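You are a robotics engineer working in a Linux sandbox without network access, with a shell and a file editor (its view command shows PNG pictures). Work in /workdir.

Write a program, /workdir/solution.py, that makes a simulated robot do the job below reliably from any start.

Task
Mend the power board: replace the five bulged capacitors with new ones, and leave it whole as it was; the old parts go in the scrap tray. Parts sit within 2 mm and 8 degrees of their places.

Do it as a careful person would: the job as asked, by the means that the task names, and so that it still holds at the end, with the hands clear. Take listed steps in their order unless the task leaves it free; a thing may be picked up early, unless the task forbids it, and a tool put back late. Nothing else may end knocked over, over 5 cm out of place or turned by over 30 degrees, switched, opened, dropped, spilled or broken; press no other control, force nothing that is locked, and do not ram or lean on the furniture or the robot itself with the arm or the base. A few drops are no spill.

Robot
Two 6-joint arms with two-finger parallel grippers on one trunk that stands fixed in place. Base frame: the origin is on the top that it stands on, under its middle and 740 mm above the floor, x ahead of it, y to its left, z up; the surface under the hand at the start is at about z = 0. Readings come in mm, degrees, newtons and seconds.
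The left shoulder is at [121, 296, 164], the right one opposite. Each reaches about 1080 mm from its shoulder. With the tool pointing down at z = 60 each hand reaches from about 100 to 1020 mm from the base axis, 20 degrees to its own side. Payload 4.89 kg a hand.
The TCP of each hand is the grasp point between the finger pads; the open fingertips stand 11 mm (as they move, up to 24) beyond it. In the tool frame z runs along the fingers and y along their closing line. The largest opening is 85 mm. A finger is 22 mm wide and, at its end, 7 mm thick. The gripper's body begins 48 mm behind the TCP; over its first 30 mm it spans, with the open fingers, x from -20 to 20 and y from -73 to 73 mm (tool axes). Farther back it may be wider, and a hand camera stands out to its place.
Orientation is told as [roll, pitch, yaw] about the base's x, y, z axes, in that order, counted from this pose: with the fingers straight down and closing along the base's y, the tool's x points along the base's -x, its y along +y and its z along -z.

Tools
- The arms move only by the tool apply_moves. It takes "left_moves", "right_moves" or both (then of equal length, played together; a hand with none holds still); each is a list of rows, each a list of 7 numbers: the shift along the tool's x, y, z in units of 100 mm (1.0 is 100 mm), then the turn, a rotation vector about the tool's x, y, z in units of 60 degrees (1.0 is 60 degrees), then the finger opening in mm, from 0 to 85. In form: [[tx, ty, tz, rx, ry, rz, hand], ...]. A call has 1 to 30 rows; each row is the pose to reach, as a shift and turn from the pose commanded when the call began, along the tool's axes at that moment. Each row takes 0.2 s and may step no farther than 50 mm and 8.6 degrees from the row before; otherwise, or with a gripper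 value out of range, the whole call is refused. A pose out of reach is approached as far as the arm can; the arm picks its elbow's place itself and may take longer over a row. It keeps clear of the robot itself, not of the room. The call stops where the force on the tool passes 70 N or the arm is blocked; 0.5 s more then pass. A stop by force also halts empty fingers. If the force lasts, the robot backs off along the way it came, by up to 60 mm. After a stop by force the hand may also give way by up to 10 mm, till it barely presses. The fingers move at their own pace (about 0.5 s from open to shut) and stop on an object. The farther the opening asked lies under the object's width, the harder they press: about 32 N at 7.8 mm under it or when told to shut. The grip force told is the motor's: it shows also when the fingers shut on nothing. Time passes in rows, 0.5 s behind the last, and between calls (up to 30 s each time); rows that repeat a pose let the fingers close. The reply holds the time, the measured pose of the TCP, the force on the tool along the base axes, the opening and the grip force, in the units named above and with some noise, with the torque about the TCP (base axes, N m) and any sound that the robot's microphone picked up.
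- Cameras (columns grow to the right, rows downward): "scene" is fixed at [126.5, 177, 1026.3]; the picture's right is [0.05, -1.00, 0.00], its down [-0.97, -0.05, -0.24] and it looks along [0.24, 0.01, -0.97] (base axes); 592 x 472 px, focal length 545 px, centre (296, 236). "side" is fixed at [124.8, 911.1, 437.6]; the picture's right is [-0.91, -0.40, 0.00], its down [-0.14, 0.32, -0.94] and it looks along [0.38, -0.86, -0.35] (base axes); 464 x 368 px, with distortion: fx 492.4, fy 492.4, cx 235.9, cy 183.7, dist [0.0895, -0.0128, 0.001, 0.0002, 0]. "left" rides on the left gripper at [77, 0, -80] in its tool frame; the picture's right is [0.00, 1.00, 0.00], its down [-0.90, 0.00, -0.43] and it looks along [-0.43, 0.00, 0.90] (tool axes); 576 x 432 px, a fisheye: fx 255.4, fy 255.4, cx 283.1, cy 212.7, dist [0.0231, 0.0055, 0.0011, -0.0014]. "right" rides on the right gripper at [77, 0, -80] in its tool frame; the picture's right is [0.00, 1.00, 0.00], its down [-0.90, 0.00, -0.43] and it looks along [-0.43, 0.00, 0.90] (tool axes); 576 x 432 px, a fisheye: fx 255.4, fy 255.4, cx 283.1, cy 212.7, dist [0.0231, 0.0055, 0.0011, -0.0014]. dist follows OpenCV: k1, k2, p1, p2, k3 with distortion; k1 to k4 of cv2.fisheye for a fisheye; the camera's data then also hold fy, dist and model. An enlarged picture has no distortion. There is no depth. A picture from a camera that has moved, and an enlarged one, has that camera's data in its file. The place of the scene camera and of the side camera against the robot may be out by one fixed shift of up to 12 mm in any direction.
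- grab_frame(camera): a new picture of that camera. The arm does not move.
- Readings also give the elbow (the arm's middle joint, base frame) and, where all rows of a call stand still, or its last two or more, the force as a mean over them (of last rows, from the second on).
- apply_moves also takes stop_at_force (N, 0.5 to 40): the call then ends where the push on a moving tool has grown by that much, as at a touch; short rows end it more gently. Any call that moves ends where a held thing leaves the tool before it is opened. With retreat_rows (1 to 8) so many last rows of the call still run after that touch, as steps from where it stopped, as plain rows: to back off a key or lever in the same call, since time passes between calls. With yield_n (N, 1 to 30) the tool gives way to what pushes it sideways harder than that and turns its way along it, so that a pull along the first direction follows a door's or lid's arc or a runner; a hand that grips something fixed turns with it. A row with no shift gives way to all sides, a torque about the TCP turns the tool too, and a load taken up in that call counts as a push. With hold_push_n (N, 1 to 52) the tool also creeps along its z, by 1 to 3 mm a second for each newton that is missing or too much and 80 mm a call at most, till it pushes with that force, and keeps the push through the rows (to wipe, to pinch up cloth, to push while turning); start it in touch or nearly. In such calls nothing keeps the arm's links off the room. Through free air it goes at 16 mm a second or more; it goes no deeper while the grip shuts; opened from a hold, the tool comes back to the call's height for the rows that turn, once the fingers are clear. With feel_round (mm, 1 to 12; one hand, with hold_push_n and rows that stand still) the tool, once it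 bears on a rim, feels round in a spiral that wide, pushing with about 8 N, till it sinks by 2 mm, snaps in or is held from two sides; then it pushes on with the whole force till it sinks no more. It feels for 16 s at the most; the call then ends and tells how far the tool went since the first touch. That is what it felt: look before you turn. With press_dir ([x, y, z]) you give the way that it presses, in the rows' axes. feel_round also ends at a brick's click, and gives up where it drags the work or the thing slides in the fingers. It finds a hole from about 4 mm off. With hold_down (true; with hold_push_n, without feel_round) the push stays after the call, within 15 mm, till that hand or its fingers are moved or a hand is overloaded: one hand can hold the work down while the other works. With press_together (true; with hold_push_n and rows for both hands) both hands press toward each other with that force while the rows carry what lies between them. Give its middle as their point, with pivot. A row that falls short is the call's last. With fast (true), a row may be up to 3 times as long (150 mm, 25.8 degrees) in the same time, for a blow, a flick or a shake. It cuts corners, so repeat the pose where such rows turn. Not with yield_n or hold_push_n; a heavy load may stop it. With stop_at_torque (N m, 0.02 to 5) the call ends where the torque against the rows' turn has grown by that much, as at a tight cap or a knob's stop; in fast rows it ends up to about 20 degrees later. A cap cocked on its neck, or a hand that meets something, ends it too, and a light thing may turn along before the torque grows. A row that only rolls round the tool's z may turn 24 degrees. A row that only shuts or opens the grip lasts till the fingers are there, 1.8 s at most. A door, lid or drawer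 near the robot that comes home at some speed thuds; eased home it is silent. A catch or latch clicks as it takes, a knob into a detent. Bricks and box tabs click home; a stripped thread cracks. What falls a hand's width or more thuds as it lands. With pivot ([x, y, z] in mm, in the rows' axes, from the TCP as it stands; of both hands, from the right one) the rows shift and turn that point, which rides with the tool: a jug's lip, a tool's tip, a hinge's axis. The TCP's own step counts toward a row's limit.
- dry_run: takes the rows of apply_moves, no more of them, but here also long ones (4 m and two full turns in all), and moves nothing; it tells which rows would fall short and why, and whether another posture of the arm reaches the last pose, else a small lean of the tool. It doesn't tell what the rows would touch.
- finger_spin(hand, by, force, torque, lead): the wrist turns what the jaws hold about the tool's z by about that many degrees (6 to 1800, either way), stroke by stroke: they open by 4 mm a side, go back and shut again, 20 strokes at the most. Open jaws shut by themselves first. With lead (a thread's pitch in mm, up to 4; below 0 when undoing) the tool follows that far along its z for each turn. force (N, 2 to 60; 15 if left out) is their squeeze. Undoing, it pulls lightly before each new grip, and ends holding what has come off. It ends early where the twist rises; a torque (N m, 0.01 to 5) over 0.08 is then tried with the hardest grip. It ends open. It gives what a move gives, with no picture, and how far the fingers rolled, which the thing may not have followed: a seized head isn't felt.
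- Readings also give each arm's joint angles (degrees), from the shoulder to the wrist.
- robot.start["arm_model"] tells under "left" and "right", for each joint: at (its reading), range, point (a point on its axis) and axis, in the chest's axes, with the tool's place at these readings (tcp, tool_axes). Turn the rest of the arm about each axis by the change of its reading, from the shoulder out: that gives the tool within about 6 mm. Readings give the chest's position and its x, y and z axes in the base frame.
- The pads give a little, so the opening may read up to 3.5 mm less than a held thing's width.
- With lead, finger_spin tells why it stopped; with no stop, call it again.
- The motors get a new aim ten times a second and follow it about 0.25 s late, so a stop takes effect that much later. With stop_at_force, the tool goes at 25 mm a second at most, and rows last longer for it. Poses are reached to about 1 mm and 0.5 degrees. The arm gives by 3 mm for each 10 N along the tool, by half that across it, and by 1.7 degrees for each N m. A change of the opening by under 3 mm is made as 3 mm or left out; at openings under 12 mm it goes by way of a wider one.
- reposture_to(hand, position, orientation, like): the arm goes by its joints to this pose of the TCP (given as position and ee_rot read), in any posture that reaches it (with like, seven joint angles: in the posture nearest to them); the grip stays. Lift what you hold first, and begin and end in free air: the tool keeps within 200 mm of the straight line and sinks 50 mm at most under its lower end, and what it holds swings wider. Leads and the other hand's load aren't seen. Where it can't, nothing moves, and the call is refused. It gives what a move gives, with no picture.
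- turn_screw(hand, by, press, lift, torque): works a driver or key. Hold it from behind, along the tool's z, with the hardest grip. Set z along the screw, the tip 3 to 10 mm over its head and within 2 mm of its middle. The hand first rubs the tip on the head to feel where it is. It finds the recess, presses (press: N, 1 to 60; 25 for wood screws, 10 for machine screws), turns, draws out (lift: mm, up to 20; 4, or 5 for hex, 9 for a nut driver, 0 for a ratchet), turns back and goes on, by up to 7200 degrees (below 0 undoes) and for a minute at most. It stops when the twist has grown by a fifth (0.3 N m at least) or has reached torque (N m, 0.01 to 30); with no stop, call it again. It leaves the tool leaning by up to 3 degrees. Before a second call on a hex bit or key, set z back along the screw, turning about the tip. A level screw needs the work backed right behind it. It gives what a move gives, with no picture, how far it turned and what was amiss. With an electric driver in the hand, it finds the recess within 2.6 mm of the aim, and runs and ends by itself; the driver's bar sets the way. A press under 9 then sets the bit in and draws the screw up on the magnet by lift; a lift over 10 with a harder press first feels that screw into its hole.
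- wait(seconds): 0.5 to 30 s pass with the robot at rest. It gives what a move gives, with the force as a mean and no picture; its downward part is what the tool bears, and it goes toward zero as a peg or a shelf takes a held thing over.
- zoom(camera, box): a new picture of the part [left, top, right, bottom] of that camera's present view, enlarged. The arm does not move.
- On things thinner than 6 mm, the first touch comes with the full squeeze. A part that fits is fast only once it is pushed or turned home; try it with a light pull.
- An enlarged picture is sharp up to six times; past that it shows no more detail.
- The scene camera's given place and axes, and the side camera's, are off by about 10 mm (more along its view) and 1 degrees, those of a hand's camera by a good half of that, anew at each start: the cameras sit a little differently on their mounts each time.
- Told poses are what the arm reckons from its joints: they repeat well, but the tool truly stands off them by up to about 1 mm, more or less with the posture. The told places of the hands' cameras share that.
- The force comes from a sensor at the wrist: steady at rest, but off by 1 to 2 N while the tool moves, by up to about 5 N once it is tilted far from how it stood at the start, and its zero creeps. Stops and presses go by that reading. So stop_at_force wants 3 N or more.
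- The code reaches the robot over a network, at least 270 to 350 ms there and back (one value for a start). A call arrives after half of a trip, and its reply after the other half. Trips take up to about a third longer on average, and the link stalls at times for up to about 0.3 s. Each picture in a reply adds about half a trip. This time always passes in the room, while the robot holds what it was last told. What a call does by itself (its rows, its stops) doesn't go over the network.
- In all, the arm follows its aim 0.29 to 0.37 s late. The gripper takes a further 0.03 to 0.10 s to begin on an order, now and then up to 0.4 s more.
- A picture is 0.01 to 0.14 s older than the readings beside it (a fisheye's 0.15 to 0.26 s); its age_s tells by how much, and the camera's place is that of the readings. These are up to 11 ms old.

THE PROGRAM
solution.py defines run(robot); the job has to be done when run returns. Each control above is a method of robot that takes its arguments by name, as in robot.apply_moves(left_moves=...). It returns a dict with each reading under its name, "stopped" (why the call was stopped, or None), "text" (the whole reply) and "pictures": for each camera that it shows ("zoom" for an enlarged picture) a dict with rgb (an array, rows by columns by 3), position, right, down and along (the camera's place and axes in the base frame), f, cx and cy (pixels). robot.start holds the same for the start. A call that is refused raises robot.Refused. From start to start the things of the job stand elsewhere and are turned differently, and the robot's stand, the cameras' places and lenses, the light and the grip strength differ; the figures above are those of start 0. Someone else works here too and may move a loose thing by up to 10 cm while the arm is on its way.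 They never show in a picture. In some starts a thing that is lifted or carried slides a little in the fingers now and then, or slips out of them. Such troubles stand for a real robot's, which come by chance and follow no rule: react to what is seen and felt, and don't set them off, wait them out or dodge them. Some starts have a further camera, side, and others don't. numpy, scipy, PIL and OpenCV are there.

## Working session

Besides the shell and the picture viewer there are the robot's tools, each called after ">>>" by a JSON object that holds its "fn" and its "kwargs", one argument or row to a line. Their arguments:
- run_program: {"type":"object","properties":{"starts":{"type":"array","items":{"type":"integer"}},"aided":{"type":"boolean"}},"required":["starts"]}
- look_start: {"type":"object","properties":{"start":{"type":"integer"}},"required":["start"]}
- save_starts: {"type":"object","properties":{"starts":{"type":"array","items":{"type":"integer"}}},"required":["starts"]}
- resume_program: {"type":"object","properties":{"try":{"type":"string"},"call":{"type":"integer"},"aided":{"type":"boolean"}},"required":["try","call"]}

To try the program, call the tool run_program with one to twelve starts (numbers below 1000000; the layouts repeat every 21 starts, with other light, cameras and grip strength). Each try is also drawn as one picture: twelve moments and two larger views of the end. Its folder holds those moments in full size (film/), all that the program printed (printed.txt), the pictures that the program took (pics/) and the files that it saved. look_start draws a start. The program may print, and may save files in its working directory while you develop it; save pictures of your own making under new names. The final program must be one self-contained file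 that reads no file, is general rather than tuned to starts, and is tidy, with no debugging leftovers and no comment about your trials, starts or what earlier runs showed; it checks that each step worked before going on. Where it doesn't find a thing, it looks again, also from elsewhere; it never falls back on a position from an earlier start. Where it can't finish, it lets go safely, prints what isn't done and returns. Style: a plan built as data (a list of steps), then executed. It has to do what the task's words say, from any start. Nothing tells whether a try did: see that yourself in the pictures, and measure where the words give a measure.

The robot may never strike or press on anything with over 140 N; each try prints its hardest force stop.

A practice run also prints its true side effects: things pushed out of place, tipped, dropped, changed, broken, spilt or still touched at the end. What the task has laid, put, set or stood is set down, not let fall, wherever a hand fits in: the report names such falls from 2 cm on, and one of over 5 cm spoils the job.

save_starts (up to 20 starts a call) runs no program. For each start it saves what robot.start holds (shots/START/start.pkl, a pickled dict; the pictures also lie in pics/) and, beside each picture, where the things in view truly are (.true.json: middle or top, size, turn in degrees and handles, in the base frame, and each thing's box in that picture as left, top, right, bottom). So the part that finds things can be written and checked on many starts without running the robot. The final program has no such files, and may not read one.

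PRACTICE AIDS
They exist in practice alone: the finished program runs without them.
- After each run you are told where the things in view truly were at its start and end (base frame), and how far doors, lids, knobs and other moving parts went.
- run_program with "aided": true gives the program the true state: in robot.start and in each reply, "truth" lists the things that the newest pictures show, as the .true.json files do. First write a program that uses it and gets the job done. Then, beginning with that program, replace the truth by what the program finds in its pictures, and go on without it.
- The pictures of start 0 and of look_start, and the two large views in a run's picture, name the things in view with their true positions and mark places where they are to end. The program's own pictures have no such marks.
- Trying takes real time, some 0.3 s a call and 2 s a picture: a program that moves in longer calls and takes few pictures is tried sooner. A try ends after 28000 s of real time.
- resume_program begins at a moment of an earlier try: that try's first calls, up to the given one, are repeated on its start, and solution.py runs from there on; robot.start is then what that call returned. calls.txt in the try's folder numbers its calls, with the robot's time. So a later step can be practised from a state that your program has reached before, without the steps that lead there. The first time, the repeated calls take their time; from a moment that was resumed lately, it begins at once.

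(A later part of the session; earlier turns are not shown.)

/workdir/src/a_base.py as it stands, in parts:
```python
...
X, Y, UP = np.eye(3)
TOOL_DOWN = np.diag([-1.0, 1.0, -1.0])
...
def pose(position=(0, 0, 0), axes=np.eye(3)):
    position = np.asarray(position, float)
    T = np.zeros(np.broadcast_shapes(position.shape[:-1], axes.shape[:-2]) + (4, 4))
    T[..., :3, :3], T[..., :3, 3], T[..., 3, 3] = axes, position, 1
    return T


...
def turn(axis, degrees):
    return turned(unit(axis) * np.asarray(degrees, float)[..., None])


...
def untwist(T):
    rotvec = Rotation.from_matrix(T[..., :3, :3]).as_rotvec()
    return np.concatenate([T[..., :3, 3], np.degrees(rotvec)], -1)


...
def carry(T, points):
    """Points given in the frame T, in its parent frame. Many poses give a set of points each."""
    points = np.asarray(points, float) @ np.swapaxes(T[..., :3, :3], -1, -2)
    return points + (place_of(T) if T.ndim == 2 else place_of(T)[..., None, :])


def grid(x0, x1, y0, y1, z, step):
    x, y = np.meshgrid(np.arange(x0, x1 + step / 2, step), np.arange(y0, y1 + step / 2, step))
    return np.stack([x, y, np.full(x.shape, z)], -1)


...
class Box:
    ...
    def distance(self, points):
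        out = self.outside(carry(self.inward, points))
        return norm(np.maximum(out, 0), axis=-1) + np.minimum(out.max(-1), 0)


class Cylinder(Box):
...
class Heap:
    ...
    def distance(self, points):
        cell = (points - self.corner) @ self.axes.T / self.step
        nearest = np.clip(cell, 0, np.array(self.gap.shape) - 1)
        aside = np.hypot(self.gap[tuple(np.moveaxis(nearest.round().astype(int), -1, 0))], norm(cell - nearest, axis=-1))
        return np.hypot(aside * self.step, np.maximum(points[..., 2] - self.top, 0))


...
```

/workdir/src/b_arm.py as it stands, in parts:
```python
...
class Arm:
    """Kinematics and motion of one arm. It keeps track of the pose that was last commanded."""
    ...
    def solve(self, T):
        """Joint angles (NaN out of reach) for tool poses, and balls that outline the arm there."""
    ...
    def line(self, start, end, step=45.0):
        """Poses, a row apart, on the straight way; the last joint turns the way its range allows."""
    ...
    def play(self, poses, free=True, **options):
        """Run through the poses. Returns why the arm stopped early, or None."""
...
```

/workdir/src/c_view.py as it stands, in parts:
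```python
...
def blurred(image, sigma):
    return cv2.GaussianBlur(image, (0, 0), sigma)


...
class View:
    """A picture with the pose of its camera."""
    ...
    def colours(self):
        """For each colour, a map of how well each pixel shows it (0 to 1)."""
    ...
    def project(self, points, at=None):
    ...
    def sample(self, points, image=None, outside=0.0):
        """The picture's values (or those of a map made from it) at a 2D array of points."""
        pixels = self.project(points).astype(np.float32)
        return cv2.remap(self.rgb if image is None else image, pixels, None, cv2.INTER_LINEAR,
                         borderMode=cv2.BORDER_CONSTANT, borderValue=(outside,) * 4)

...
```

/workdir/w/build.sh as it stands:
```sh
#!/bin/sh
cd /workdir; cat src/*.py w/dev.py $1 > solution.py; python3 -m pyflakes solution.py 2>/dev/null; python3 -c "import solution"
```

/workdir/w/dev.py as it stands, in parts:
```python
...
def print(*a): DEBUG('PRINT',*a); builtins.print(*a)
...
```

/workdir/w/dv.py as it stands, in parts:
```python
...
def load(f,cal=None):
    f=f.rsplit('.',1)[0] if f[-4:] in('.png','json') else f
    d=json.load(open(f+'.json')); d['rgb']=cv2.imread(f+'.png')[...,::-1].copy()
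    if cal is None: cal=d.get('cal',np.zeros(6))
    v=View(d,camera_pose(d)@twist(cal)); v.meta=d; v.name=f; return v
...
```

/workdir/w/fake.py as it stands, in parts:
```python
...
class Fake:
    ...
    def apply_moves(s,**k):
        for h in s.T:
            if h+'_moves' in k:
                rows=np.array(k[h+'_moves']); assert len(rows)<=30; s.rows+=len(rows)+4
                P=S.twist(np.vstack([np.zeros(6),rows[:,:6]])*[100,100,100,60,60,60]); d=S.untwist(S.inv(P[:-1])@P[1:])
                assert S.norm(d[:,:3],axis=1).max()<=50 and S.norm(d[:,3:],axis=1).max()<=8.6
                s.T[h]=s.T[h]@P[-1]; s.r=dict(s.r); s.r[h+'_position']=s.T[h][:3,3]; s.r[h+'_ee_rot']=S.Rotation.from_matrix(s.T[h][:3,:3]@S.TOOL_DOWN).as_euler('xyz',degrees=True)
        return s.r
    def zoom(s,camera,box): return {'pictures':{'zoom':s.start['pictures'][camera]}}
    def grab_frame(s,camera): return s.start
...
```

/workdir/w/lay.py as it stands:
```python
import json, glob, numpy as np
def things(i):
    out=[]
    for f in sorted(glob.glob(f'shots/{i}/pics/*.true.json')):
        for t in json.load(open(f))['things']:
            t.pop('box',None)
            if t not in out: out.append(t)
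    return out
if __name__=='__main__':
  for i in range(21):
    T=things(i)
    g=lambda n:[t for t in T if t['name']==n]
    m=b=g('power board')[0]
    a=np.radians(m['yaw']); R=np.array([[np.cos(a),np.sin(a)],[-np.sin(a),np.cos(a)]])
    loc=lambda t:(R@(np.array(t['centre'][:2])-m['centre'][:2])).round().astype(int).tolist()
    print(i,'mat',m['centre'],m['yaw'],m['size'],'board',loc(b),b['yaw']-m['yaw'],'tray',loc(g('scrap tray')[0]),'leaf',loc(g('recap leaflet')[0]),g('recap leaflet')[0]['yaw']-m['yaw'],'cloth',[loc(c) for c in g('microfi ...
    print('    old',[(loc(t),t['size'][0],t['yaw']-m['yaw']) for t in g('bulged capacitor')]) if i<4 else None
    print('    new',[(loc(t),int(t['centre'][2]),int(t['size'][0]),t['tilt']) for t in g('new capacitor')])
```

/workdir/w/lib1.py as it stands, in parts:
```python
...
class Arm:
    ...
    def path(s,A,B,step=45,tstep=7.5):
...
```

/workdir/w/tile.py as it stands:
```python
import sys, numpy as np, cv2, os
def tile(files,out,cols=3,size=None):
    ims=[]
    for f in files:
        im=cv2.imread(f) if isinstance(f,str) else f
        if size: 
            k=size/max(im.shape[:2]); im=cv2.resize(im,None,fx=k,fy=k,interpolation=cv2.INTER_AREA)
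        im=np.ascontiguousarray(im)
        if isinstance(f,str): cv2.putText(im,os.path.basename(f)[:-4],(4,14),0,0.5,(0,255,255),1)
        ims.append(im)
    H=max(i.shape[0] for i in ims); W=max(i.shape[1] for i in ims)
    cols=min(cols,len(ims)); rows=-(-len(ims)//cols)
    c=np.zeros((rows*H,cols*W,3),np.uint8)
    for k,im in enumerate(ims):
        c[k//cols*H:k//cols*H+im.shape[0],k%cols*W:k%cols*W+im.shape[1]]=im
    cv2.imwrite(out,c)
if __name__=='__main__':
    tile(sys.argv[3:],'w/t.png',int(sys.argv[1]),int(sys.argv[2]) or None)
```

>>> {"fn": "resume_program", "kwargs": {
  "try": "011_start9",
  "call": 42
}}

```text
start 9: the program ran to its end; ended at 67 s after 3 calls; force stops 0; side effects: none; picture: runs/012_start9/film.png
truly, at the start (base frame, mm): new capacitor middle [452.0, 142.0, 19.0], turned 83.0 degrees; new capacitor middle [179.0, 321.0, 15.0], turned -59.0 degrees; new capacitor middle [190.0, 196.0, 11.0], turned 72.0 degrees; new capacitor middle [218.0, 320.0, 15.0], turned -38.0 degrees; new capacitor middle [310.0, 298.0, 22.0], turned -89.0 degrees; bulged capacitor middle [382.0, 58.0, 35.0], turned -90.0 degrees; bulged capacitor middle [322.0, 58.0, 35.0], turned -90.0 degrees; bulged capacitor middle [390.0, -2.0, 30.0], turned -90.0 degrees; bulged capacitor middle [342.0, -2.0, 30.0], turned -90.0 degrees; bulged capacitor middle [312.0, -48.0, 30.0], turned -90.0 degrees; scrap top [350.0, -186.0, 8.0], turned -90.0 degrees; recap leaflet middle [639.0, 60.0, 133.0], turned -90.0 degrees; microfibre cloth middle [335.0, 512.0, 15.0], its own corners [[419.0, 480.0, 9.0], [357.0, 535.0, 1.0], [215.0, 560.0, 1.0], [357.0, 409.0, 1.0]], 26% lying open; power board middle [350.0, 36.0, 37.0], turned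 -90.0 degrees; recap kit mat middle [350.0, 36.0, 6.0], turned -90.0 degrees; scrap tray middle [350.0, -186.0, 17.0], turned -90.0 degrees
truly, at the end (base frame, mm): new capacitor middle [452.0, 142.0, 19.0], turned 83.0 degrees; new capacitor middle [179.0, 321.0, 15.0], turned -59.0 degrees; new capacitor middle [190.0, 196.0, 11.0], turned 72.0 degrees; new capacitor middle [218.0, 320.0, 15.0], turned -38.0 degrees; new capacitor middle [310.0, 298.0, 22.0], turned -89.0 degrees; bulged capacitor middle [382.0, 58.0, 35.0], turned -90.0 degrees; bulged capacitor middle [322.0, 58.0, 35.0], turned -90.0 degrees; bulged capacitor middle [390.0, -2.0, 30.0], turned -90.0 degrees; bulged capacitor middle [342.0, -2.0, 30.0], turned -90.0 degrees; bulged capacitor middle [312.0, -48.0, 30.0], turned -90.0 degrees; scrap top [350.0, -186.0, 8.0], turned -90.0 degrees; scrap tray middle [350.0, -186.0, 17.0], turned -90.0 degrees; recap kit mat middle [350.0, 36.0, 6.0], turned -90.0 degrees; power board middle [350.0, 36.0, 37.0], turned -90.0 degrees
right_position [171.3, -140.2, 109.4]
right_ee_rot [-1.2, 11.3, 136.8]
right_joint angles [51.6, -18.8, 0.0, 142.9, 124.3, 101.3, -85.3]
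right_elbow [-30.9, -523.0, 565.9]
left_joint angles [-164.0, -21.8, 0.0, 102.6, 81.0, 89.9, -0.2]
left_elbow [214.0, 383.1, 559.1]
text clock: 65.4
left_position: [-219.9, 639.9, 379.9]
left_ee_rot: [-0.1, -0.2, 163.8]
left_force: [0.3, -0.5, 0.1]
left_torque: [0.07, 0.03, 0.04]
left_gripper_width: 85.3
left_gripper_force: 0.0
left_joint angles: [-164.0, -21.8, 0.0, 102.6, 81.0, 89.9, -0.2]
left_elbow: [214.0, 383.1, 559.1]
right_position: [171.3, -140.2, 109.4]
right_ee_rot: [-1.2, 11.3, 136.8]
right_force: [-0.7, 0.3, 0.4]
right_torque: [-0.02, -0.12, -0.02]
right_gripper_width: 85.3
right_gripper_force: 0.0
right_joint angles: [51.6, -18.8, 0.0, 142.9, 124.3, 101.3, -85.3]
right_elbow: [-30.9, -523.0, 565.9]
right joints allow a turn about the tool's z of: [260.0, -90.0]
the right forearm leant on something, up to 36 N
chest position: [-0.0, 0.0, 164.1]
chest axes: [[1.0, 0.0, 0.0], [0.0, 1.0, 0.0], [0.0, 0.0, 1.0]]
hardest press of base, trunk or arm so far: 32 N
stops so far: 1
stopped in row 7 (right hand): the arm was blocked; the commanded pose is now the measured one
```

```bash
cd /workdir && python3 - <<'E'
import cv2,numpy as np
ims=[cv2.imread(f'runs/012_start9/x_{c}.png') for c in ('scene','side','right')]
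ims=[cv2.resize(i,(int(i.shape[1]*480/i.shape[0]),480)) for i in ims if i is not None]
cv2.imwrite('w/t.png',np.hstack(ims))
E
```

```text
(no output)
```

View /workdir/w/t.png

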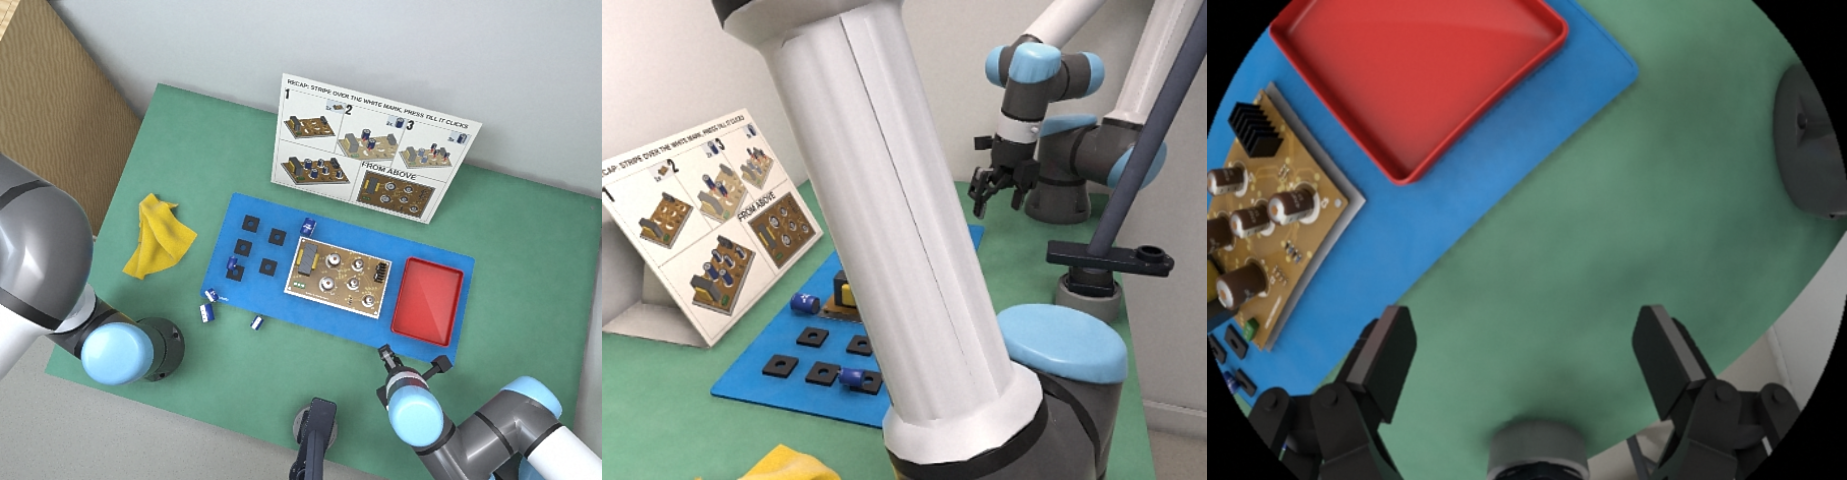

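```bash
cd /workdir && cat w/dv.py | head -30; cat w/fake.py | head -30; python3 - <<'E'
import sys; sys.path.insert(0,'w')
from dv import *
import pickle
class Rb: start=pickle.load(open('shots/9/start.pkl','rb'))
a=Arm(Rb,'right')
T=pose([171.3,-140.2,109.4],Rotation.from_euler('xyz',[-1.2,11.3,136.8],degrees=True).as_matrix()@TOOL_DOWN)
j,c,r=a.solve(T)
print(j,a.base,a.offset,a.wrist,a.hand,a.limits)
for cc,rr in zip(c,r): print(cc.round(),rr,(Cylinder(pose(a.base*(1,1,0)),85,0,230).distance(cc)-rr).round())
E
cat > w/p1.py <<'E'

def run(robot):
    arm=Arm(robot,'right')
    arm.play(arm.line(arm.aim, pose((350,-50,300),TOOL_DOWN)@turn(UP,30)))
    P=builtins.print
    def go(row,n=2,**k):
        r=robot.apply_moves(right_moves=[list(row)+[85]]*n,**k); return np.array(r['right_position']+r['right_ee_rot'])
    for name,row,c in (('x+0.2',(0.002,0,0,0,0,0),12),('y+0.3',(0,0.003,0,0,0,0),8),('z+3.2',(0,0,0.032,0,0,0),8),('z-3',(0,0,-0.03,0,0,0),8),('rx 0.15',(0,0,0,0.0025,0,0),8),('x 0.7',(0.007,0,0,0,0,0),8)):
        p=go((0,)*6); T=pose(p[:3],Rotation.from_euler('xyz',p[3:],degrees=True).as_matrix()@TOOL_DOWN)
        P(name,p)
        for i in range(c):
            q=go(row); P('  ',carry(inv(T),q[:3]),q)
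E
sh w/build.sh w/p1.py
```

```text
import glob,json,sys,time,os,pickle
sys.path.insert(0,'/workdir/w')
from tile import tile
from lay import things
for _f in sorted(glob.glob('/workdir/src/*.py')): exec(compile(open(_f).read(),_f,'exec'))
np.set_printoptions(suppress=True,precision=2,linewidth=200)
def load(f,cal=None):
    f=f.rsplit('.',1)[0] if f[-4:] in('.png','json') else f
    d=json.load(open(f+'.json')); d['rgb']=cv2.imread(f+'.png')[...,::-1].copy()
    if cal is None: cal=d.get('cal',np.zeros(6))
    v=View(d,camera_pose(d)@twist(cal)); v.meta=d; v.name=f; return v
def bgr(v): return np.ascontiguousarray(v.rgb[...,::-1].astype(np.uint8))
def dots(im,v,P,c=(0,255,255),r=1):
    for u in v.project(np.reshape(P,(-1,3))):
        if np.abs(u).max()<5000: cv2.circle(im,tuple(int(round(x*16)) for x in u),r*16,c,-1,cv2.LINE_AA,4)
    return im
def named(T,n): return [t for t in T if t['name']==n]
S9=[1,2,3,4,5,8,10,12,13,14,15,16]
import pickle, sys, numpy as np, os, time
sys.path.insert(0,'/workdir'); sys.path.insert(0,'/workdir/w')
from lay import things
import solution as S
class Fake:
    class Refused(Exception): pass
    def __init__(s,i):
        s.start=pickle.load(open(f'/workdir/shots/{i}/start.pkl','rb')); s.start['truth']=things(i); s.r=dict(s.start); s.rows=0
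        s.T={h:S.Arm(s,h).at for h in('left','right')}
    def apply_moves(s,**k):
        for h in s.T:
            if h+'_moves' in k:
                rows=np.array(k[h+'_moves']); assert len(rows)<=30; s.rows+=len(rows)+4
                P=S.twist(np.vstack([np.zeros(6),rows[:,:6]])*[100,100,100,60,60,60]); d=S.untwist(S.inv(P[:-1])@P[1:])
                assert S.norm(d[:,:3],axis=1).max()<=50 and S.norm(d[:,3:],axis=1).max()<=8.6
                s.T[h]=s.T[h]@P[-1]; s.r=dict(s.r); s.r[h+'_position']=s.T[h][:3,3]; s.r[h+'_ee_rot']=S.Rotation.from_matrix(s.T[h][:3,:3]@S.TOOL_DOWN).as_euler('xyz',degrees=True)
        return s.r
    def zoom(s,camera,box): return {'pictures':{'zoom':s.start['pictures'][camera]}}
    def grab_frame(s,camera): return s.start
if __name__=='__main__':
    S.dump=lambda *a,**k:None
    for i in map(int,sys.argv[1:]):
        f=Fake(i); t=time.time(); S.run(f); print(i,f.rows*.2,time.time()-t)
[ 51.67 -18.76 142.96 124.45 101.36 -85.28] [  60.  -420.   164.1] 133.91106 99.95170000000005 242.00424 [[-166.  166.]
 [ -91.  108.]
 [  16.  160.]
 [ -62.  269.]
 [  22.  158.]
 [-171.  171.]]
[ 133. -111.  347.] 50 210.0
[ 129. -108.  376.] 50 226.0
[ 102. -151.  346.] 48 173.0
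[  53. -213.  346.] 50 118.0
[  71. -190.  346.] 50 136.0
[ 113. -223.  346.] 50 116.0
[ 155. -256.  346.] 50 106.0
[ 197. -290.  346.] 50 106.0
[ -25. -527.  567.] 52 288.0
[   1. -495.  539.] 52 257.0
[  26. -463.  511.] 52 229.0
[  51. -431.  483.] 52 201.0
[  76. -399.  456.] 52 174.0
[ 102. -367.  428.] 52 146.0
[ 127. -335.  400.] 52 120.0
[ 152. -303.  373.] 52 104.0
[ -45. -337.  164.] 72 -23.0
[ -62. -358.  245.] 72 -18.0
[ -79. -380.  325.] 72 40.0
[ -96. -401.  406.] 72 118.0
[-113. -423.  486.] 72 199.0
[-130. -444.  567.] 72 281.0
```

>>> {"fn": "run_program", "kwargs": {
  "starts": [9],
  "aided": true
}}

```text
start 9: the program ran to its end; ended at 84 s after 59 calls; force stops 0; side effects: none; picture: runs/013_start9/film.png
truly, at the start (base frame, mm): new capacitor middle [452.0, 142.0, 19.0], turned 83.0 degrees; new capacitor middle [179.0, 321.0, 15.0], turned -59.0 degrees; new capacitor middle [190.0, 196.0, 11.0], turned 72.0 degrees; new capacitor middle [218.0, 320.0, 15.0], turned -38.0 degrees; new capacitor middle [310.0, 298.0, 22.0], turned -89.0 degrees; bulged capacitor middle [382.0, 58.0, 35.0], turned -90.0 degrees; bulged capacitor middle [322.0, 58.0, 35.0], turned -90.0 degrees; bulged capacitor middle [390.0, -2.0, 30.0], turned -90.0 degrees; bulged capacitor middle [342.0, -2.0, 30.0], turned -90.0 degrees; bulged capacitor middle [312.0, -48.0, 30.0], turned -90.0 degrees; scrap top [350.0, -186.0, 8.0], turned -90.0 degrees; recap leaflet middle [639.0, 60.0, 133.0], turned -90.0 degrees; microfibre cloth middle [335.0, 512.0, 15.0], its own corners [[419.0, 480.0, 9.0], [357.0, 535.0, 1.0], [215.0, 560.0, 1.0], [357.0, 409.0, 1.0]], 26% lying open; power board middle [350.0, 36.0, 37.0], turned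 -90.0 degrees; recap kit mat middle [350.0, 36.0, 6.0], turned -90.0 degrees; scrap tray middle [350.0, -186.0, 17.0], turned -90.0 degrees
truly, at the end (base frame, mm): new capacitor middle [452.0, 142.0, 19.0], turned 83.0 degrees; new capacitor middle [179.0, 321.0, 15.0], turned -59.0 degrees; new capacitor middle [190.0, 196.0, 11.0], turned 72.0 degrees; new capacitor middle [218.0, 320.0, 15.0], turned -38.0 degrees; new capacitor middle [310.0, 298.0, 22.0], turned -89.0 degrees; bulged capacitor middle [382.0, 58.0, 35.0], turned -90.0 degrees; bulged capacitor middle [322.0, 58.0, 35.0], turned -90.0 degrees; bulged capacitor middle [390.0, -2.0, 30.0], turned -90.0 degrees; bulged capacitor middle [342.0, -2.0, 30.0], turned -90.0 degrees; bulged capacitor middle [312.0, -48.0, 30.0], turned -90.0 degrees; scrap top [350.0, -186.0, 8.0], turned -90.0 degrees; power board middle [350.0, 36.0, 37.0], turned -90.0 degrees; microfibre cloth middle [335.0, 512.0, 15.0], its own corners [[419.0, 480.0, 9.0], [357.0, 535.0, 1.0], [215.0, 560.0, 1.0], [357.0, 409.0, 1.0]], 26% lying open; recap kit mat middle [350.0, 36.0, 6.0], turned -90.0 degrees; scrap tray middle [350.0, -186.0, 17.0], turned -90.0 degrees; recap leaflet middle [639.0, 60.0, 133.0], turned -90.0 degrees
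 0.1 ] [347.6 -47.8 300.    0.    0.  -30.1]
   [0.71 0.63 0.2 ] [347.6 -47.9 299.9   0.    0.  -30.1]
   [0.31 1.33 0.2 ] [348.3 -47.5 299.9   0.    0.  -30.1]
   [0.31 1.33 0.2 ] [348.3 -47.5 299.9   0.    0.  -30.1]
   [0.31 1.33 0.2 ] [348.3 -47.5 299.9   0.    0.  -30.1]
   [0.14 2.23 0.2 ] [348.9 -46.8 299.9   0.    0.  -30.1]
   [0.14 2.23 0.2 ] [348.9 -46.8 299.9   0.    0.  -30.1]
z+3.2 [348.9 -46.8 299.9   0.    0.  -30.1]
   [0.24 0.21 3.  ] [348.8 -46.5 296.9   0.    0.  -30.1]
   [0.05 0.09 6.  ] [348.9 -46.7 293.9   0.    0.  -30.1]
   [0.2  0.35 9.2 ] [348.9 -46.4 290.7   0.    0.  -30.1]
   [ 0.29  0.3  12.4 ] [348.8 -46.4 287.5   0.    0.  -30.1]
   [ 0.   0.  15.7] [348.9 -46.8 284.2   0.    0.  -30.1]
   [ 0.22 -0.01 19.  ] [348.7 -46.7 280.9   0.    0.  -30.1]
   [ 0.14  0.04 22.5 ] [348.8 -46.7 277.4   0.    0.  -30.1]
   [-0.04  0.14 25.6 ] [349.  -46.7 274.3   0.    0.  -30.1]
z-3 [349.  -46.6 274.4   0.    0.  -30.1]
   [ 0.14  0.04 -3.  ] [348.9 -46.5 277.4   0.    0.  -30.1]
   [ 0.31 -0.06 -6.1 ] [348.7 -46.5 280.5   0.    0.  -30.1]
   [ 0.12 -0.19 -9.2 ] [348.8 -46.7 283.6   0.    0.  -30.1]
   [  0.12  -0.19 -12.2 ] [348.8 -46.7 286.6   0.    0.  -30.1]
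   [  0.14   0.04 -15.1 ] [348.9 -46.5 289.5   0.    0.  -30.1]
   [  0.26  -0.15 -18.2 ] [348.7 -46.6 292.6   0.    0.  -30.1]
   [  0.36   0.02 -21.1 ] [348.7 -46.4 295.5   0.    0.  -30.1]
   [  0.    0.  -24.2] [349.  -46.6 298.6   0.    0.  -30.1]
rx 0.15 [349.  -46.6 298.5   0.    0.  -30.1]
   [0. 0. 0.] [349.  -46.6 298.5   0.    0.  -30.1]
   [0. 0. 0.] [349.  -46.6 298.5   0.    0.  -30.1]
   [-0.02  0.36 -0.3 ] [349.2 -46.3 298.8  -0.5   0.  -30.1]
   [-0.07  0.27 -0.3 ] [349.2 -46.4 298.8  -0.5   0.  -30.1]
   [-0.07  0.27 -0.3 ] [349.2 -46.4 298.8  -0.5   0.  -30.1]
   [-0.11  0.41 -0.2 ] [349.3 -46.3 298.7  -1.    0.  -30.1]
   [-0.11  0.41 -0.2 ] [349.3 -46.3 298.7  -1.    0.  -30.1]
   [-0.11  0.41 -0.2 ] [349.3 -46.3 298.7  -1.    0.  -30.1]
x 0.7 [349.3 -46.3 298.7  -1.    0.  -30.1]
   [ 0.99 -0.68  0.31] [348.1 -46.4 298.4  -1.    0.  -30.1]
   [ 1.75  0.03 -0.  ] [347.8 -45.4 298.7  -1.    0.  -30.1]
   [ 2.55 -0.78  0.11] [346.7 -45.7 298.6  -1.    0.  -30.1]
   [ 3.17 -0.11  0.  ] [346.5 -44.8 298.7  -1.    0.  -30.1]
   [ 3.72 -0.77  0.11] [345.7 -45.1 298.6  -1.    0.  -30.1]
   [4.39 0.   0.2 ] [345.5 -44.1 298.5  -1.    0.  -30.1]
   [ 5.37 -0.91  0.12] [344.2 -44.4 298.6  -1.    0.  -30.1]
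   [ 5.82 -0.13  0.3 ] [344.2 -43.5 298.4  -1.    0.  -30.1]
```

```bash
cd /workdir && cat > w/p1.py <<'E'

def run(robot):
    P=builtins.print
    def rp(r): return pose(r['right_position'],Rotation.from_euler('xyz',r['right_ee_rot'],degrees=True).as_matrix()@TOOL_DOWN)
    home=rp(robot.start); st=[home,robot.start]
    def go(T,n=4,**k):
        s=untwist(inv(st[0])@T)/(100,100,100,60,60,60)
        r=robot.apply_moves(right_moves=[[*map(float,s*min(1,(i+1)/n)),0] for i in range(n+1)],**k)
        st[:]=(T if not k and not r['stopped'] else rp(r)),r; return r
    def show(n,r): P(n,untwist(inv(home)@rp(r)),r['right_force'],r['clock'],[l for l in r['text'].splitlines() if not l.startswith(('left','right_','chest','clock','right joints','stops so','hardest'))])
    for k,(dx,dy) in enumerate([(0,0),(1.5,0),(0,1.5),(-2,0),(0,-2.5),(2,2)]):
        T=home@pose((dx,dy,0)); show(f'at {dx} {dy}',go(T))
        show('  feel',go(st[0],1,hold_push_n=28,feel_round=3))
        show('  still',go(st[0],1))
        up=st[0].copy(); up[2,3]=home[2,3]+2
        show('  up',go(up,6))
        r=robot.zoom(camera='right',box=[220,170,350,300]); cv2.imwrite(f'x{k}.png',r['pictures']['zoom']['rgb'][...,::-1])
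E
sh w/build.sh w/p1.py; grep -n -e "press" -e "socket C" -e PRINT runs/011_start{7,17,19}/log.txt | cut -c1-150
```

```text
runs/011_start7/log.txt:53:[  211 c131 p32] PRINT put the old C2 in the tray: the part slipped out of the fingers
runs/011_start7/log.txt:61:[  241 c152 p37] PRINT put the old C2 in the tray: the part slipped out of the fingers
runs/011_start7/log.txt:101:[  415 c272 p69] PRINT fit a new C1: the part slipped out of the fingers
runs/011_start7/log.txt:115:[  479 c307 p78] socket C1 [-0.44  0.13  0.  ] 0.92
runs/011_start7/log.txt:126:[  495 c317 p80] press [ 0.61 -1.55 -0.57 -0.59 -0.27 -0.18] [3.5, -0.9, 9.4] heard: snap
runs/011_start7/log.txt:129:[  500 c320 p80] PRINT END clock 499.80 cpu 48 calls 320 pics 81
runs/011_start17/log.txt:75:[  294 c179 p42] socket C1 [-0.49  0.2   0.  ] 0.88
runs/011_start17/log.txt:86:[  309 c189 p44] press [ 0.34 -0.84  4.23 -0.18  0.08  0.17] [0.7, -0.3, 1.9] 
runs/011_start17/log.txt:88:[  311 c190 p44] PRINT fit a new C1: the part did not snap in
runs/011_start17/log.txt:90:[  314 c193 p45] socket C1 [-0.66  0.28  0.  ] 0.89
runs/011_start17/log.txt:101:[  329 c203 p47] press [-0.11 -0.95 -0.87 -0.27  0.02  0.19] [-0.8, -3.2, 12.0] heard: snap
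runs/011_start17/log.txt:124:[  396 c242 p54] PRINT fit a new C2: the part slipped out of the fingers
runs/011_start17/log.txt:138:[  456 c278 p63] socket C2 [-0.77  0.36  0.  ] 0.91
runs/011_start17/log.txt:149:[  472 c288 p65] press [ 0.13 -0.89  4.19 -0.16 -0.08  0.01] [0.5, -0.1, 2.0] 
runs/011_start17/log.txt:151:[  473 c289 p65] PRINT fit a new C2: the part did not snap in
runs/011_start17/log.txt:153:[  476 c292 p66] socket C2 [-0.88  0.33  0.  ] 0.91
runs/011_start17/log.txt:165:[  492 c302 p68] press [-0.31 -0.8  -0.48 -0.36 -0.1  -0.08] [3.6, -0.7, 1.7] heard: snap
runs/011_start17/log.txt:178:[  549 c329 p73] socket C3 [-0.38  0.11  0.  ] 0.86
runs/011_start17/log.txt:190:[  565 c339 p75] press [-0.42 -0.28 -0.7   0.01  0.04 -0.18] [-0.1, -0.7, 1.5] heard: snap
runs/011_start17/log.txt:204:[  612 c364 p80] socket C4 [-0.45  0.1   0.  ] 0.86
runs/011_start17/log.txt:215:[  627 c374 p82] press [-0.6   0.12  3.76  0.11 -0.    0.03] [0.1, -0.6, 2.2] 
runs/011_start17/log.txt:217:[  629 c375 p82] PRINT fit a new C4: the part did not snap in
runs/011_start17/log.txt:219:[  632 c378 p83] socket C4 [-0.53  0.15  0.  ] 0.86
runs/011_start17/log.txt:230:[  647 c388 p85] press [-0.42 -0.   -0.78  0.02 -0.28  0.19] [-2.6, -2.2, 14.4] heard: snap
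runs/011_start17/log.txt:291:[  803 c503 p109] PRINT fit a new C5: the part does not come to stand
runs/011_start17/log.txt:353:[  955 c616 p133] PRINT fit a new C5: the part does not come to stand
runs/011_start17/log.txt:414:[ 1105 c729 p157] PRINT fit a new C5: the part does not come to stand
runs/011_start17/log.txt:474:[ 1257 c842 p181] PRINT fit a new C5: the part does not come to stand
runs/011_start17/log.txt:475:[ 1259 c843 p181] PRINT Not done: fit a new C5
runs/011_start17/log.txt:476:[ 1259 c843 p181] PRINT END clock 1258.70 cpu 81 calls 843 pics 182
runs/011_start19/log.txt:75:[  294 c170 p39] socket C1 [-0.08  0.24  0.  ] 0.91
runs/011_start19/log.txt:86:[  311 c180 p41] press [ 0.21 -0.46 -0.43  0.01 -0.1   0.01] [-2.8, -3.6, 17.0] heard: snap
runs/011_start19/log.txt:99:[  361 c205 p46] socket C2 [-0.12  0.38  0.  ] 0.91
runs/011_start19/log.txt:110:[  377 c215 p48] press [ 0.57 -0.34 -0.37  0.06 -0.26  0.13] [-3.0, -0.3, 13.9] heard: snap
runs/011_start19/log.txt:124:[  426 c240 p53] socket C3 [-0.15 -0.14 -0.  ] 0.85
runs/011_start19/log.txt:135:[  442 c250 p55] press [-1.   -0.2  -0.62 -0.01  0.27  0.14] [-0.4, -2.6, 13.5] heard: snap
runs/011_start19/log.txt:149:[  492 c276 p60] socket C4 [-0.16  0.06  0.  ] 0.85
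runs/011_start19/log.txt:160:[  508 c286 p62] press [-0.78  0.01 -0.44  0.24 -0.04 -0.17] [-1.3, -1.8, 17.5] heard: snap
runs/011_start19/log.txt:173:[  553 c311 p67] socket C5 [-0.11  0.19  0.  ] 0.85
runs/011_start19/log.txt:184:[  569 c321 p69] press [-0.44  0.29 -0.49  0.03  0.02  0.08] [-0.2, -2.9, 15.0] heard: snap
runs/011_start19/log.txt:187:[  577 c325 p69] PRINT END clock 576.80 cpu 35 calls 325 pics 70
```

>>> {"fn": "resume_program", "kwargs": {
  "try": "011_start9",
  "call": 269
}}

```text
start 9: the program ran to its end; ended at 509 s after 30 calls; force stops 0; side effects: rc new0 is still touched; picture: runs/014_start9/film.png
truly, at the start (base frame, mm): new capacitor middle [452.0, 142.0, 19.0], turned 83.0 degrees; new capacitor middle [179.0, 321.0, 15.0], turned -59.0 degrees; new capacitor middle [190.0, 196.0, 11.0], turned 72.0 degrees; new capacitor middle [218.0, 320.0, 15.0], turned -38.0 degrees; new capacitor middle [310.0, 298.0, 22.0], turned -89.0 degrees; bulged capacitor middle [382.0, 58.0, 35.0], turned -90.0 degrees; bulged capacitor middle [322.0, 58.0, 35.0], turned -90.0 degrees; bulged capacitor middle [390.0, -2.0, 30.0], turned -90.0 degrees; bulged capacitor middle [342.0, -2.0, 30.0], turned -90.0 degrees; bulged capacitor middle [312.0, -48.0, 30.0], turned -90.0 degrees; scrap top [350.0, -186.0, 8.0], turned -90.0 degrees; recap leaflet middle [639.0, 60.0, 133.0], turned -90.0 degrees; microfibre cloth middle [335.0, 512.0, 15.0], its own corners [[419.0, 480.0, 9.0], [357.0, 535.0, 1.0], [215.0, 560.0, 1.0], [357.0, 409.0, 1.0]], 26% lying open; power board middle [350.0, 36.0, 37.0], turned -90.0 degrees; recap kit mat middle [350.0, 36.0, 6.0], turned -90.0 degrees; scrap tray middle [350.0, -186.0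, 17.0], turned -90.0 degrees
truly, at the end (base frame, mm): new capacitor middle [383.0, 59.0, 48.0], turned -90.0 degrees; new capacitor middle [179.0, 321.0, 15.0], turned -59.0 degrees; new capacitor middle [190.0, 196.0, 11.0], turned 72.0 degrees; new capacitor middle [218.0, 320.0, 15.0], turned -38.0 degrees; new capacitor middle [310.0, 298.0, 22.0], turned -89.0 degrees; bulged capacitor middle [363.0, -210.0, 23.0], turned -150.0 degrees; bulged capacitor middle [307.0, -212.0, 23.0], turned -119.0 degrees; bulged capacitor middle [298.0, -165.0, 19.0], turned 179.0 degrees; bulged capacitor middle [396.0, -176.0, 19.0], turned -61.0 degrees; bulged capacitor middle [351.0, -165.0, 19.0], turned -180.0 degrees; scrap top [350.0, -186.0, 8.0], turned -90.0 degrees; power board middle [350.0, 36.0, 37.0], turned -90.0 degrees; recap kit mat middle [350.0, 36.0, 6.0], turned -90.0 degrees; recap leaflet middle [639.0, 60.0, 133.0], turned -90.0 degrees; scrap tray middle [350.0, -186.0, 17.0], turned -90.0 degrees
 -0.   -0.1  -0.5 ] [-0.2, 0.6, 0.1] 445.8 []
  feel [ 1.7  -2.62  8.59 -2.2  -0.69 -0.41] [-0.3, -0.7, 1.5] 455.2 ['the right tool went since the first touch: [-1.9, 0.6, -4.6]', 'heard: snap', 'stopped in row 2 (right hand): it sank and bears again, or is held from two sides; the commanded pose is now the measured one']
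  still [ 1.8  -2.62  8.59 -2.2  -0.69 -0.41] [-0.4, -0.9, 0.9] 456.6 []
  up [ 1.67 -2.52 -1.81 -2.3  -0.69 -0.51] [-0.9, 0.5, -0.3] 459.0 ['heard: pop']
at 0 1.5 [ 0.62  1.49 -0.1  -0.1  -0.2   0.1 ] [-0.9, 1.0, -0.2] 461.6 []
  feel [ 0.02 -1.   10.1   0.3   0.3  -0.5 ] [-0.4, -0.2, 2.4] 468.0 ['the right tool went since the first touch: [-2.2, -0.5, -6.0]', 'heard: snap', 'stopped in row 2 (right hand): it sank and bears again, or is held from two sides; the commanded pose is now the measured one']
  still [ 0.02 -1.   10.    0.3   0.3  -0.5 ] [-1.0, -0.2, 1.2] 469.4 []
  up [ 0.19 -0.6  -2.1   0.4   0.2  -0.5 ] [-1.2, 1.1, 0.1] 471.8 ['heard: pop']
at -2 0 [-1.5  -0.28  0.11  0.2  -0.3   0.  ] [-0.7, 1.0, -0.5] 474.4 []
  feel [-0.47 -0.69 10.1   0.2   0.2  -0.2 ] [-1.2, 0.5, 2.1] 479.7 ['the right tool went since the first touch: [-0.6, 1.1, -5.5]', 'heard: snap', 'stopped in row 2 (right hand): it sank and bears again, or is held from two sides; the commanded pose is now the measured one']
  still [-0.47 -0.69 10.1   0.2   0.2  -0.2 ] [-1.2, 0.7, 1.3] 481.1 []
  up [-0.51 -0.59 -1.8   0.2   0.1  -0.1 ] [-0.8, 0.5, -0.5] 483.6 ['heard: pop']
at 0 -2.5 [ 0.28 -1.8  -0.3   0.2   0.1  -0.1 ] [-0.8, 0.8, -0.3] 486.1 []
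  feel [-0.27 -0.9  10.3   0.1  -0.   -0.3 ] [-1.0, 1.2, 2.6] 491.7 ['the right tool went since the first touch: [1.7, -0.3, -5.6]', 'heard: snap', 'stopped in row 2 (right hand): it sank and bears again, or is held from two sides; the commanded pose is now the measured one']
  still [-0.27 -0.9  10.3   0.1  -0.   -0.3 ] [-0.6, 1.0, 1.8] 493.1 []
  up [-0.21 -0.8  -1.8   0.1  -0.   -0.3 ] [-0.6, 0.0, -0.1] 495.5 ['heard: pop']
at 2 2 [ 1.72  2.08 -0.31  0.1  -0.   -0.3 ] [-1.1, -0.2, 0.1] 498.0 []
  feel [ 0.53 -0.41 10.8   0.7  -0.3  -0.4 ] [-1.0, 0.7, 2.8] 504.6 ['the right tool went since the first touch: [-2.6, -1.2, -5.9]', 'heard: snap', 'stopped in row 2 (right hand): it sank and bears again, or is held from two sides; the commanded pose is now the measured one']
  still [ 0.53 -0.31 10.7   0.7  -0.3  -0.4 ] [-1.5, 0.1, 1.4] 506.0 []
  up [ 0.59 -0.01 -2.    0.8  -0.3  -0.4 ] [-1.0, 0.3, -0.6] 508.4 ['heard: pop']
```

```bash
cd /workdir && head -5 runs/014_start9/printed.txt | cut -c1-250; python3 - <<'E'
import sys; sys.path.insert(0,'w')
from dv import *
fs=sorted(glob.glob('runs/011_start*/d*_overviews.json')+glob.glob('runs/009_start*/d*_overviews.json'))
seen=set(); ims=[]
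for f in fs:
    v=load(f)
    if v.meta['board'] is None or f.split('/')[1] in seen: continue
    seen.add(f.split('/')[1])
    pts=grid(-330,330,-330,330,15,2)+v.position*(1,1,0)
    m=v.sample(pts,v.colours['new'])
    val=v.sample(pts).max(-1); mat=np.median(val[v.sample(pts,v.colours['mat'])>0.5])
    hsv=cv2.cvtColor(v.sample(pts),cv2.COLOR_RGB2HSV)
    lab,n=ndimage.label(ndimage.binary_closing(m>0.5,iterations=2))
    bl=blurred(m,3)
    caps=[np.array(t['centre']) for t in things(int(f.split('start')[1].split('/')[0])) if t['name']=='new capacitor']
    out=[]
    for k in range(n):
        s=lab==k+1
        if 120<4*s.sum()<6000:
            c=pts[s].mean(0); true=min(norm((c-p)[:2]) for p in caps)<25
            if carry(inv(np.array(v.meta['board'])),c)[1]<190: out.append(f"{'T' if true else 'f'}{bl[s].max():.2f}/{np.median(val[s])/mat:.1f}/{np.median(hsv[s][:,0]):.0f}")
    print(f.split('/')[1],' '.join(sorted(out)))
E
```

```text
at 0 0 [-0.  0. -0. -0.  0. -0.] [-0.7, 0.5, 0.8] 432.1 []
  feel [ 0.02 -1.    9.2  -0.   -0.1  -0.4 ] [-1.1, 0.7, 2.0] 439.4 ['the right tool went since the first touch: [-0.4, -0.3, -6.2]', 'heard: snap', 'stopped in row 2 (right hand): it sank and bears again, or is held from two sides; the commanded pos
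  still [ 0.02 -1.    9.2  -0.   -0.1  -0.5 ] [-1.3, 0.5, 1.4] 440.9 []
  up [-0.31 -0.7  -1.4  -0.   -0.1  -0.5 ] [-0.3, 0.6, 0.1] 443.3 ['heard: pop']
at 1.5 0 [ 1.3  -0.21 -0.2  -0.   -0.1  -0.5 ] [-0.2, 0.6, 0.1] 445.8 []
011_start17 T0.68/0.8/224 T0.70/0.7/224 T0.75/0.7/224 T0.81/0.7/225 T0.91/0.8/225 f0.16/0.6/217
011_start19 T0.42/0.5/220 T0.70/0.7/222 T0.78/0.8/223 T0.84/0.9/223 T0.85/1.0/223 T0.99/0.8/223 f0.28/0.5/227
011_start7 T0.49/0.6/224 T0.71/0.7/225 T0.75/0.8/223 T0.80/0.7/225 T0.91/0.8/225
011_start9 T0.34/0.6/223 T0.74/0.7/225 T0.85/0.8/224 T0.92/0.7/224 T0.93/0.8/224 f0.16/0.6/220 f0.17/0.6/221
```

```bash
cd /workdir && cat > w/p1.py <<'E'

def run(robot):
    r=robot.reposture_to(hand='left',position=[-330,330,600],orientation=[-75,0,0])
    builtins.print(r['stopped'],r['left_position'])
    r=robot.grab_frame(camera='left'); cv2.imwrite(f'x_left.png',r['pictures']['left']['rgb'][...,::-1])
    r=robot.zoom(camera='left',box=[120,130,400,410]); cv2.imwrite(f'x_zoom.png',r['pictures']['zoom']['rgb'][...,::-1])
    for c in ('scene','side'):
        r=robot.grab_frame(camera=c); builtins.print(c,r['pictures'][c]['position'])
E
sh w/build.sh w/p1.py
```

```text
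(no output)
```

>>> {"fn": "resume_program", "kwargs": {
  "try": "011_start9",
  "call": 42
}}

```text
start 9: the program crashed; ended at 66 s after 1 calls; force stops 0; side effects: none; picture: runs/015_start9/film.png
truly, at the start (base frame, mm): new capacitor middle [452.0, 142.0, 19.0], turned 83.0 degrees; new capacitor middle [179.0, 321.0, 15.0], turned -59.0 degrees; new capacitor middle [190.0, 196.0, 11.0], turned 72.0 degrees; new capacitor middle [218.0, 320.0, 15.0], turned -38.0 degrees; new capacitor middle [310.0, 298.0, 22.0], turned -89.0 degrees; bulged capacitor middle [382.0, 58.0, 35.0], turned -90.0 degrees; bulged capacitor middle [322.0, 58.0, 35.0], turned -90.0 degrees; bulged capacitor middle [390.0, -2.0, 30.0], turned -90.0 degrees; bulged capacitor middle [342.0, -2.0, 30.0], turned -90.0 degrees; bulged capacitor middle [312.0, -48.0, 30.0], turned -90.0 degrees; scrap top [350.0, -186.0, 8.0], turned -90.0 degrees; recap leaflet middle [639.0, 60.0, 133.0], turned -90.0 degrees; microfibre cloth middle [335.0, 512.0, 15.0], its own corners [[419.0, 480.0, 9.0], [357.0, 535.0, 1.0], [215.0, 560.0, 1.0], [357.0, 409.0, 1.0]], 26% lying open; power board middle [350.0, 36.0, 37.0], turned -90.0 degrees; recap kit mat middle [350.0, 36.0, 6.0], turned -90.0 degrees; scrap tray middle [350.0, -186.0, 17.0], turned -90.0 degrees
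truly, at the end (base frame, mm): new capacitor middle [452.0, 142.0, 19.0], turned 83.0 degrees; new capacitor middle [179.0, 321.0, 15.0], turned -59.0 degrees; new capacitor middle [190.0, 196.0, 11.0], turned 72.0 degrees; new capacitor middle [218.0, 320.0, 15.0], turned -38.0 degrees; new capacitor middle [310.0, 298.0, 22.0], turned -89.0 degrees; bulged capacitor middle [382.0, 58.0, 35.0], turned -90.0 degrees; bulged capacitor middle [322.0, 58.0, 35.0], turned -90.0 degrees; bulged capacitor middle [390.0, -2.0, 30.0], turned -90.0 degrees; bulged capacitor middle [342.0, -2.0, 30.0], turned -90.0 degrees; bulged capacitor middle [312.0, -48.0, 30.0], turned -90.0 degrees; scrap top [350.0, -186.0, 8.0], turned -90.0 degrees; scrap tray middle [350.0, -186.0, 17.0], turned -90.0 degrees; recap kit mat middle [350.0, 36.0, 6.0], turned -90.0 degrees; power board middle [350.0, 36.0, 37.0], turned -90.0 degrees
Traceback (most recent call last):
  File "solution.py", line 1510, in run
    r=robot.reposture_to(hand='left',position=[-330,330,600],orientation=[-75,0,0])
Refused: it found no way there; nothing moved
```

```bash
cd /workdir && cat > w/p1.py <<'E'

def run(robot):
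    s=robot.start; R=Rotation.from_euler('xyz',s['left_ee_rot'],degrees=True).as_matrix()@TOOL_DOWN
    d=R.T@np.array([-60,-200,250])/100; w=R.T@np.array([-80,-15,0])/60
    r=robot.apply_moves(left_moves=[[*map(float,d*k/12),*map(float,w*k/12),85] for k in range(1,13)])
    builtins.print(r['stopped'],r['left_position'])
    r=robot.grab_frame(camera='left'); p=r['pictures']['left']; cv2.imwrite(f'x_left.png',p['rgb'][...,::-1])
    u,v=np.clip(View(p).project(np.array([0,-500,500.])),100,(476,332)).astype(int)
    r=robot.zoom(camera='left',box=[int(u-100),int(v-100),int(u+100),int(v+100)]); cv2.imwrite(f'x_zoom.png',r['pictures']['zoom']['rgb'][...,::-1])
E
sh w/build.sh w/p1.py
```

```text
(no output)
```

>>> {"fn": "resume_program", "kwargs": {
  "try": "011_start9",
  "call": 42
}}

```text
start 9: the program ran to its end; ended at 70 s after 3 calls; force stops 0; side effects: none; picture: runs/016_start9/film.png
truly, at the start (base frame, mm): new capacitor middle [452.0, 142.0, 19.0], turned 83.0 degrees; new capacitor middle [179.0, 321.0, 15.0], turned -59.0 degrees; new capacitor middle [190.0, 196.0, 11.0], turned 72.0 degrees; new capacitor middle [218.0, 320.0, 15.0], turned -38.0 degrees; new capacitor middle [310.0, 298.0, 22.0], turned -89.0 degrees; bulged capacitor middle [382.0, 58.0, 35.0], turned -90.0 degrees; bulged capacitor middle [322.0, 58.0, 35.0], turned -90.0 degrees; bulged capacitor middle [390.0, -2.0, 30.0], turned -90.0 degrees; bulged capacitor middle [342.0, -2.0, 30.0], turned -90.0 degrees; bulged capacitor middle [312.0, -48.0, 30.0], turned -90.0 degrees; scrap top [350.0, -186.0, 8.0], turned -90.0 degrees; recap leaflet middle [639.0, 60.0, 133.0], turned -90.0 degrees; microfibre cloth middle [335.0, 512.0,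 15.0], its own corners [[419.0, 480.0, 9.0], [357.0, 535.0, 1.0], [215.0, 560.0, 1.0], [357.0, 409.0, 1.0]], 26% lying open; power board middle [350.0, 36.0, 37.0], turned -90.0 degrees; recap kit mat middle [350.0, 36.0, 6.0], turned -90.0 degrees; scrap tray middle [350.0, -186.0, 17.0], turned -90.0 degrees
truly, at the end (base frame, mm): new capacitor middle [452.0, 142.0, 19.0], turned 83.0 degrees; new capacitor middle [179.0, 321.0, 15.0], turned -59.0 degrees; new capacitor middle [190.0, 196.0, 11.0], turned 72.0 degrees; new capacitor middle [218.0, 320.0, 15.0], turned -38.0 degrees; new capacitor middle [310.0, 298.0, 22.0], turned -89.0 degrees; bulged capacitor middle [382.0, 58.0, 35.0], turned -90.0 degrees; bulged capacitor middle [322.0, 58.0, 35.0], turned -90.0 degrees; bulged capacitor middle [390.0, -2.0, 30.0], turned -90.0 degrees; bulged capacitor middle [342.0, -2.0, 30.0], turned -90.0 degrees; bulged capacitor middle [312.0, -48.0, 30.0], turned -90.0 degrees; scrap top [350.0, -186.0, 8.0], turned -90.0 degrees; scrap tray middle [350.0, -186.0, 17.0], turned -90.0 degrees; recap kit mat middle [350.0, 36.0, 6.0], turned -90.0 degrees; power board middle [350.0, 36.0, 37.0], turned -90.0 degrees
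None [-271.9, 467.0, 597.2]
```

```bash
cd /workdir && python3 - <<'E'
import cv2,numpy as np
ims=[cv2.imread(f'runs/016_start9/x_{c}.png') for c in ('left','zoom')]
ims=[cv2.resize(i,(int(i.shape[1]*520/i.shape[0]),520)) for i in ims if i is not None]
cv2.imwrite('w/t.png',np.hstack(ims))
E
```

```text
(no output)
```

View /workdir/w/t.png

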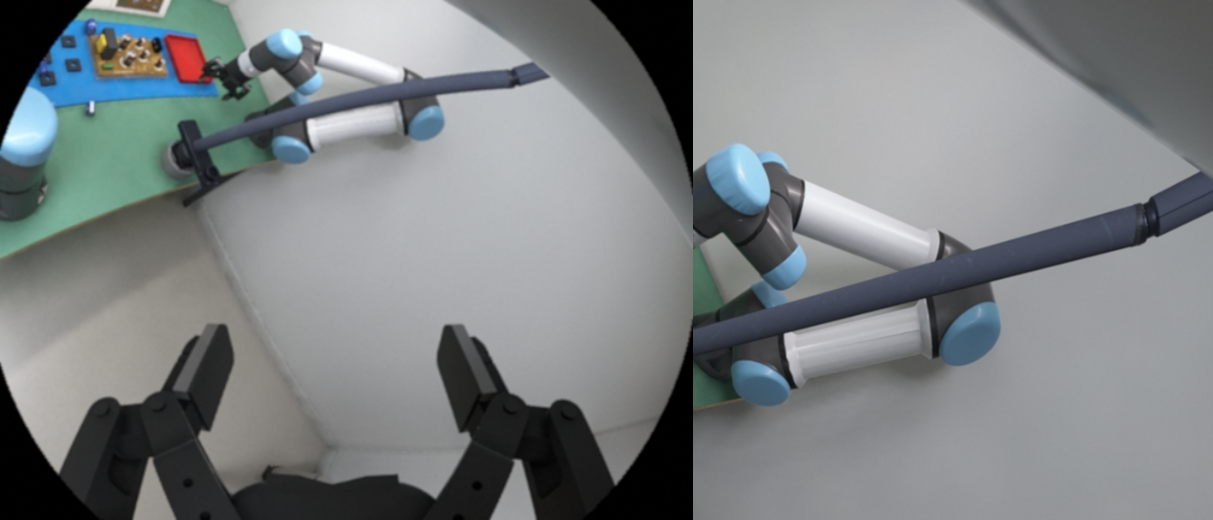

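>>> {"fn": "save_starts", "kwargs": {
  "starts": [900009,900010,900011,900012,900013,900014,900015,900016,900017]
}}

```text
shots/900009: start.pkl, pics/000_scene.true.json, pics/000_right.true.json, pics/000_left.true.json, pics/000_side.true.json
shots/900010: start.pkl, pics/000_scene.true.json, pics/000_right.true.json, pics/000_left.true.json, pics/000_side.true.json
shots/900011: start.pkl, pics/000_scene.true.json, pics/000_right.true.json, pics/000_left.true.json, pics/000_side.true.json
shots/900012: start.pkl, pics/000_scene.true.json, pics/000_right.true.json, pics/000_left.true.json, pics/000_side.true.json
shots/900013: start.pkl, pics/000_scene.true.json, pics/000_right.true.json, pics/000_left.true.json, pics/000_side.true.json
shots/900014: start.pkl, pics/000_scene.true.json, pics/000_right.true.json, pics/000_left.true.json, pics/000_side.true.json
shots/900015: start.pkl, pics/000_scene.true.json, pics/000_right.true.json, pics/000_left.true.json, pics/000_side.true.json
shots/900016: start.pkl, pics/000_scene.true.json, pics/000_right.true.json, pics/000_left.true.json, pics/000_side.true.json
shots/900017: start.pkl, pics/000_scene.true.json, pics/000_right.true.json, pics/000_left.true.json, pics/000_side.true.json
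```

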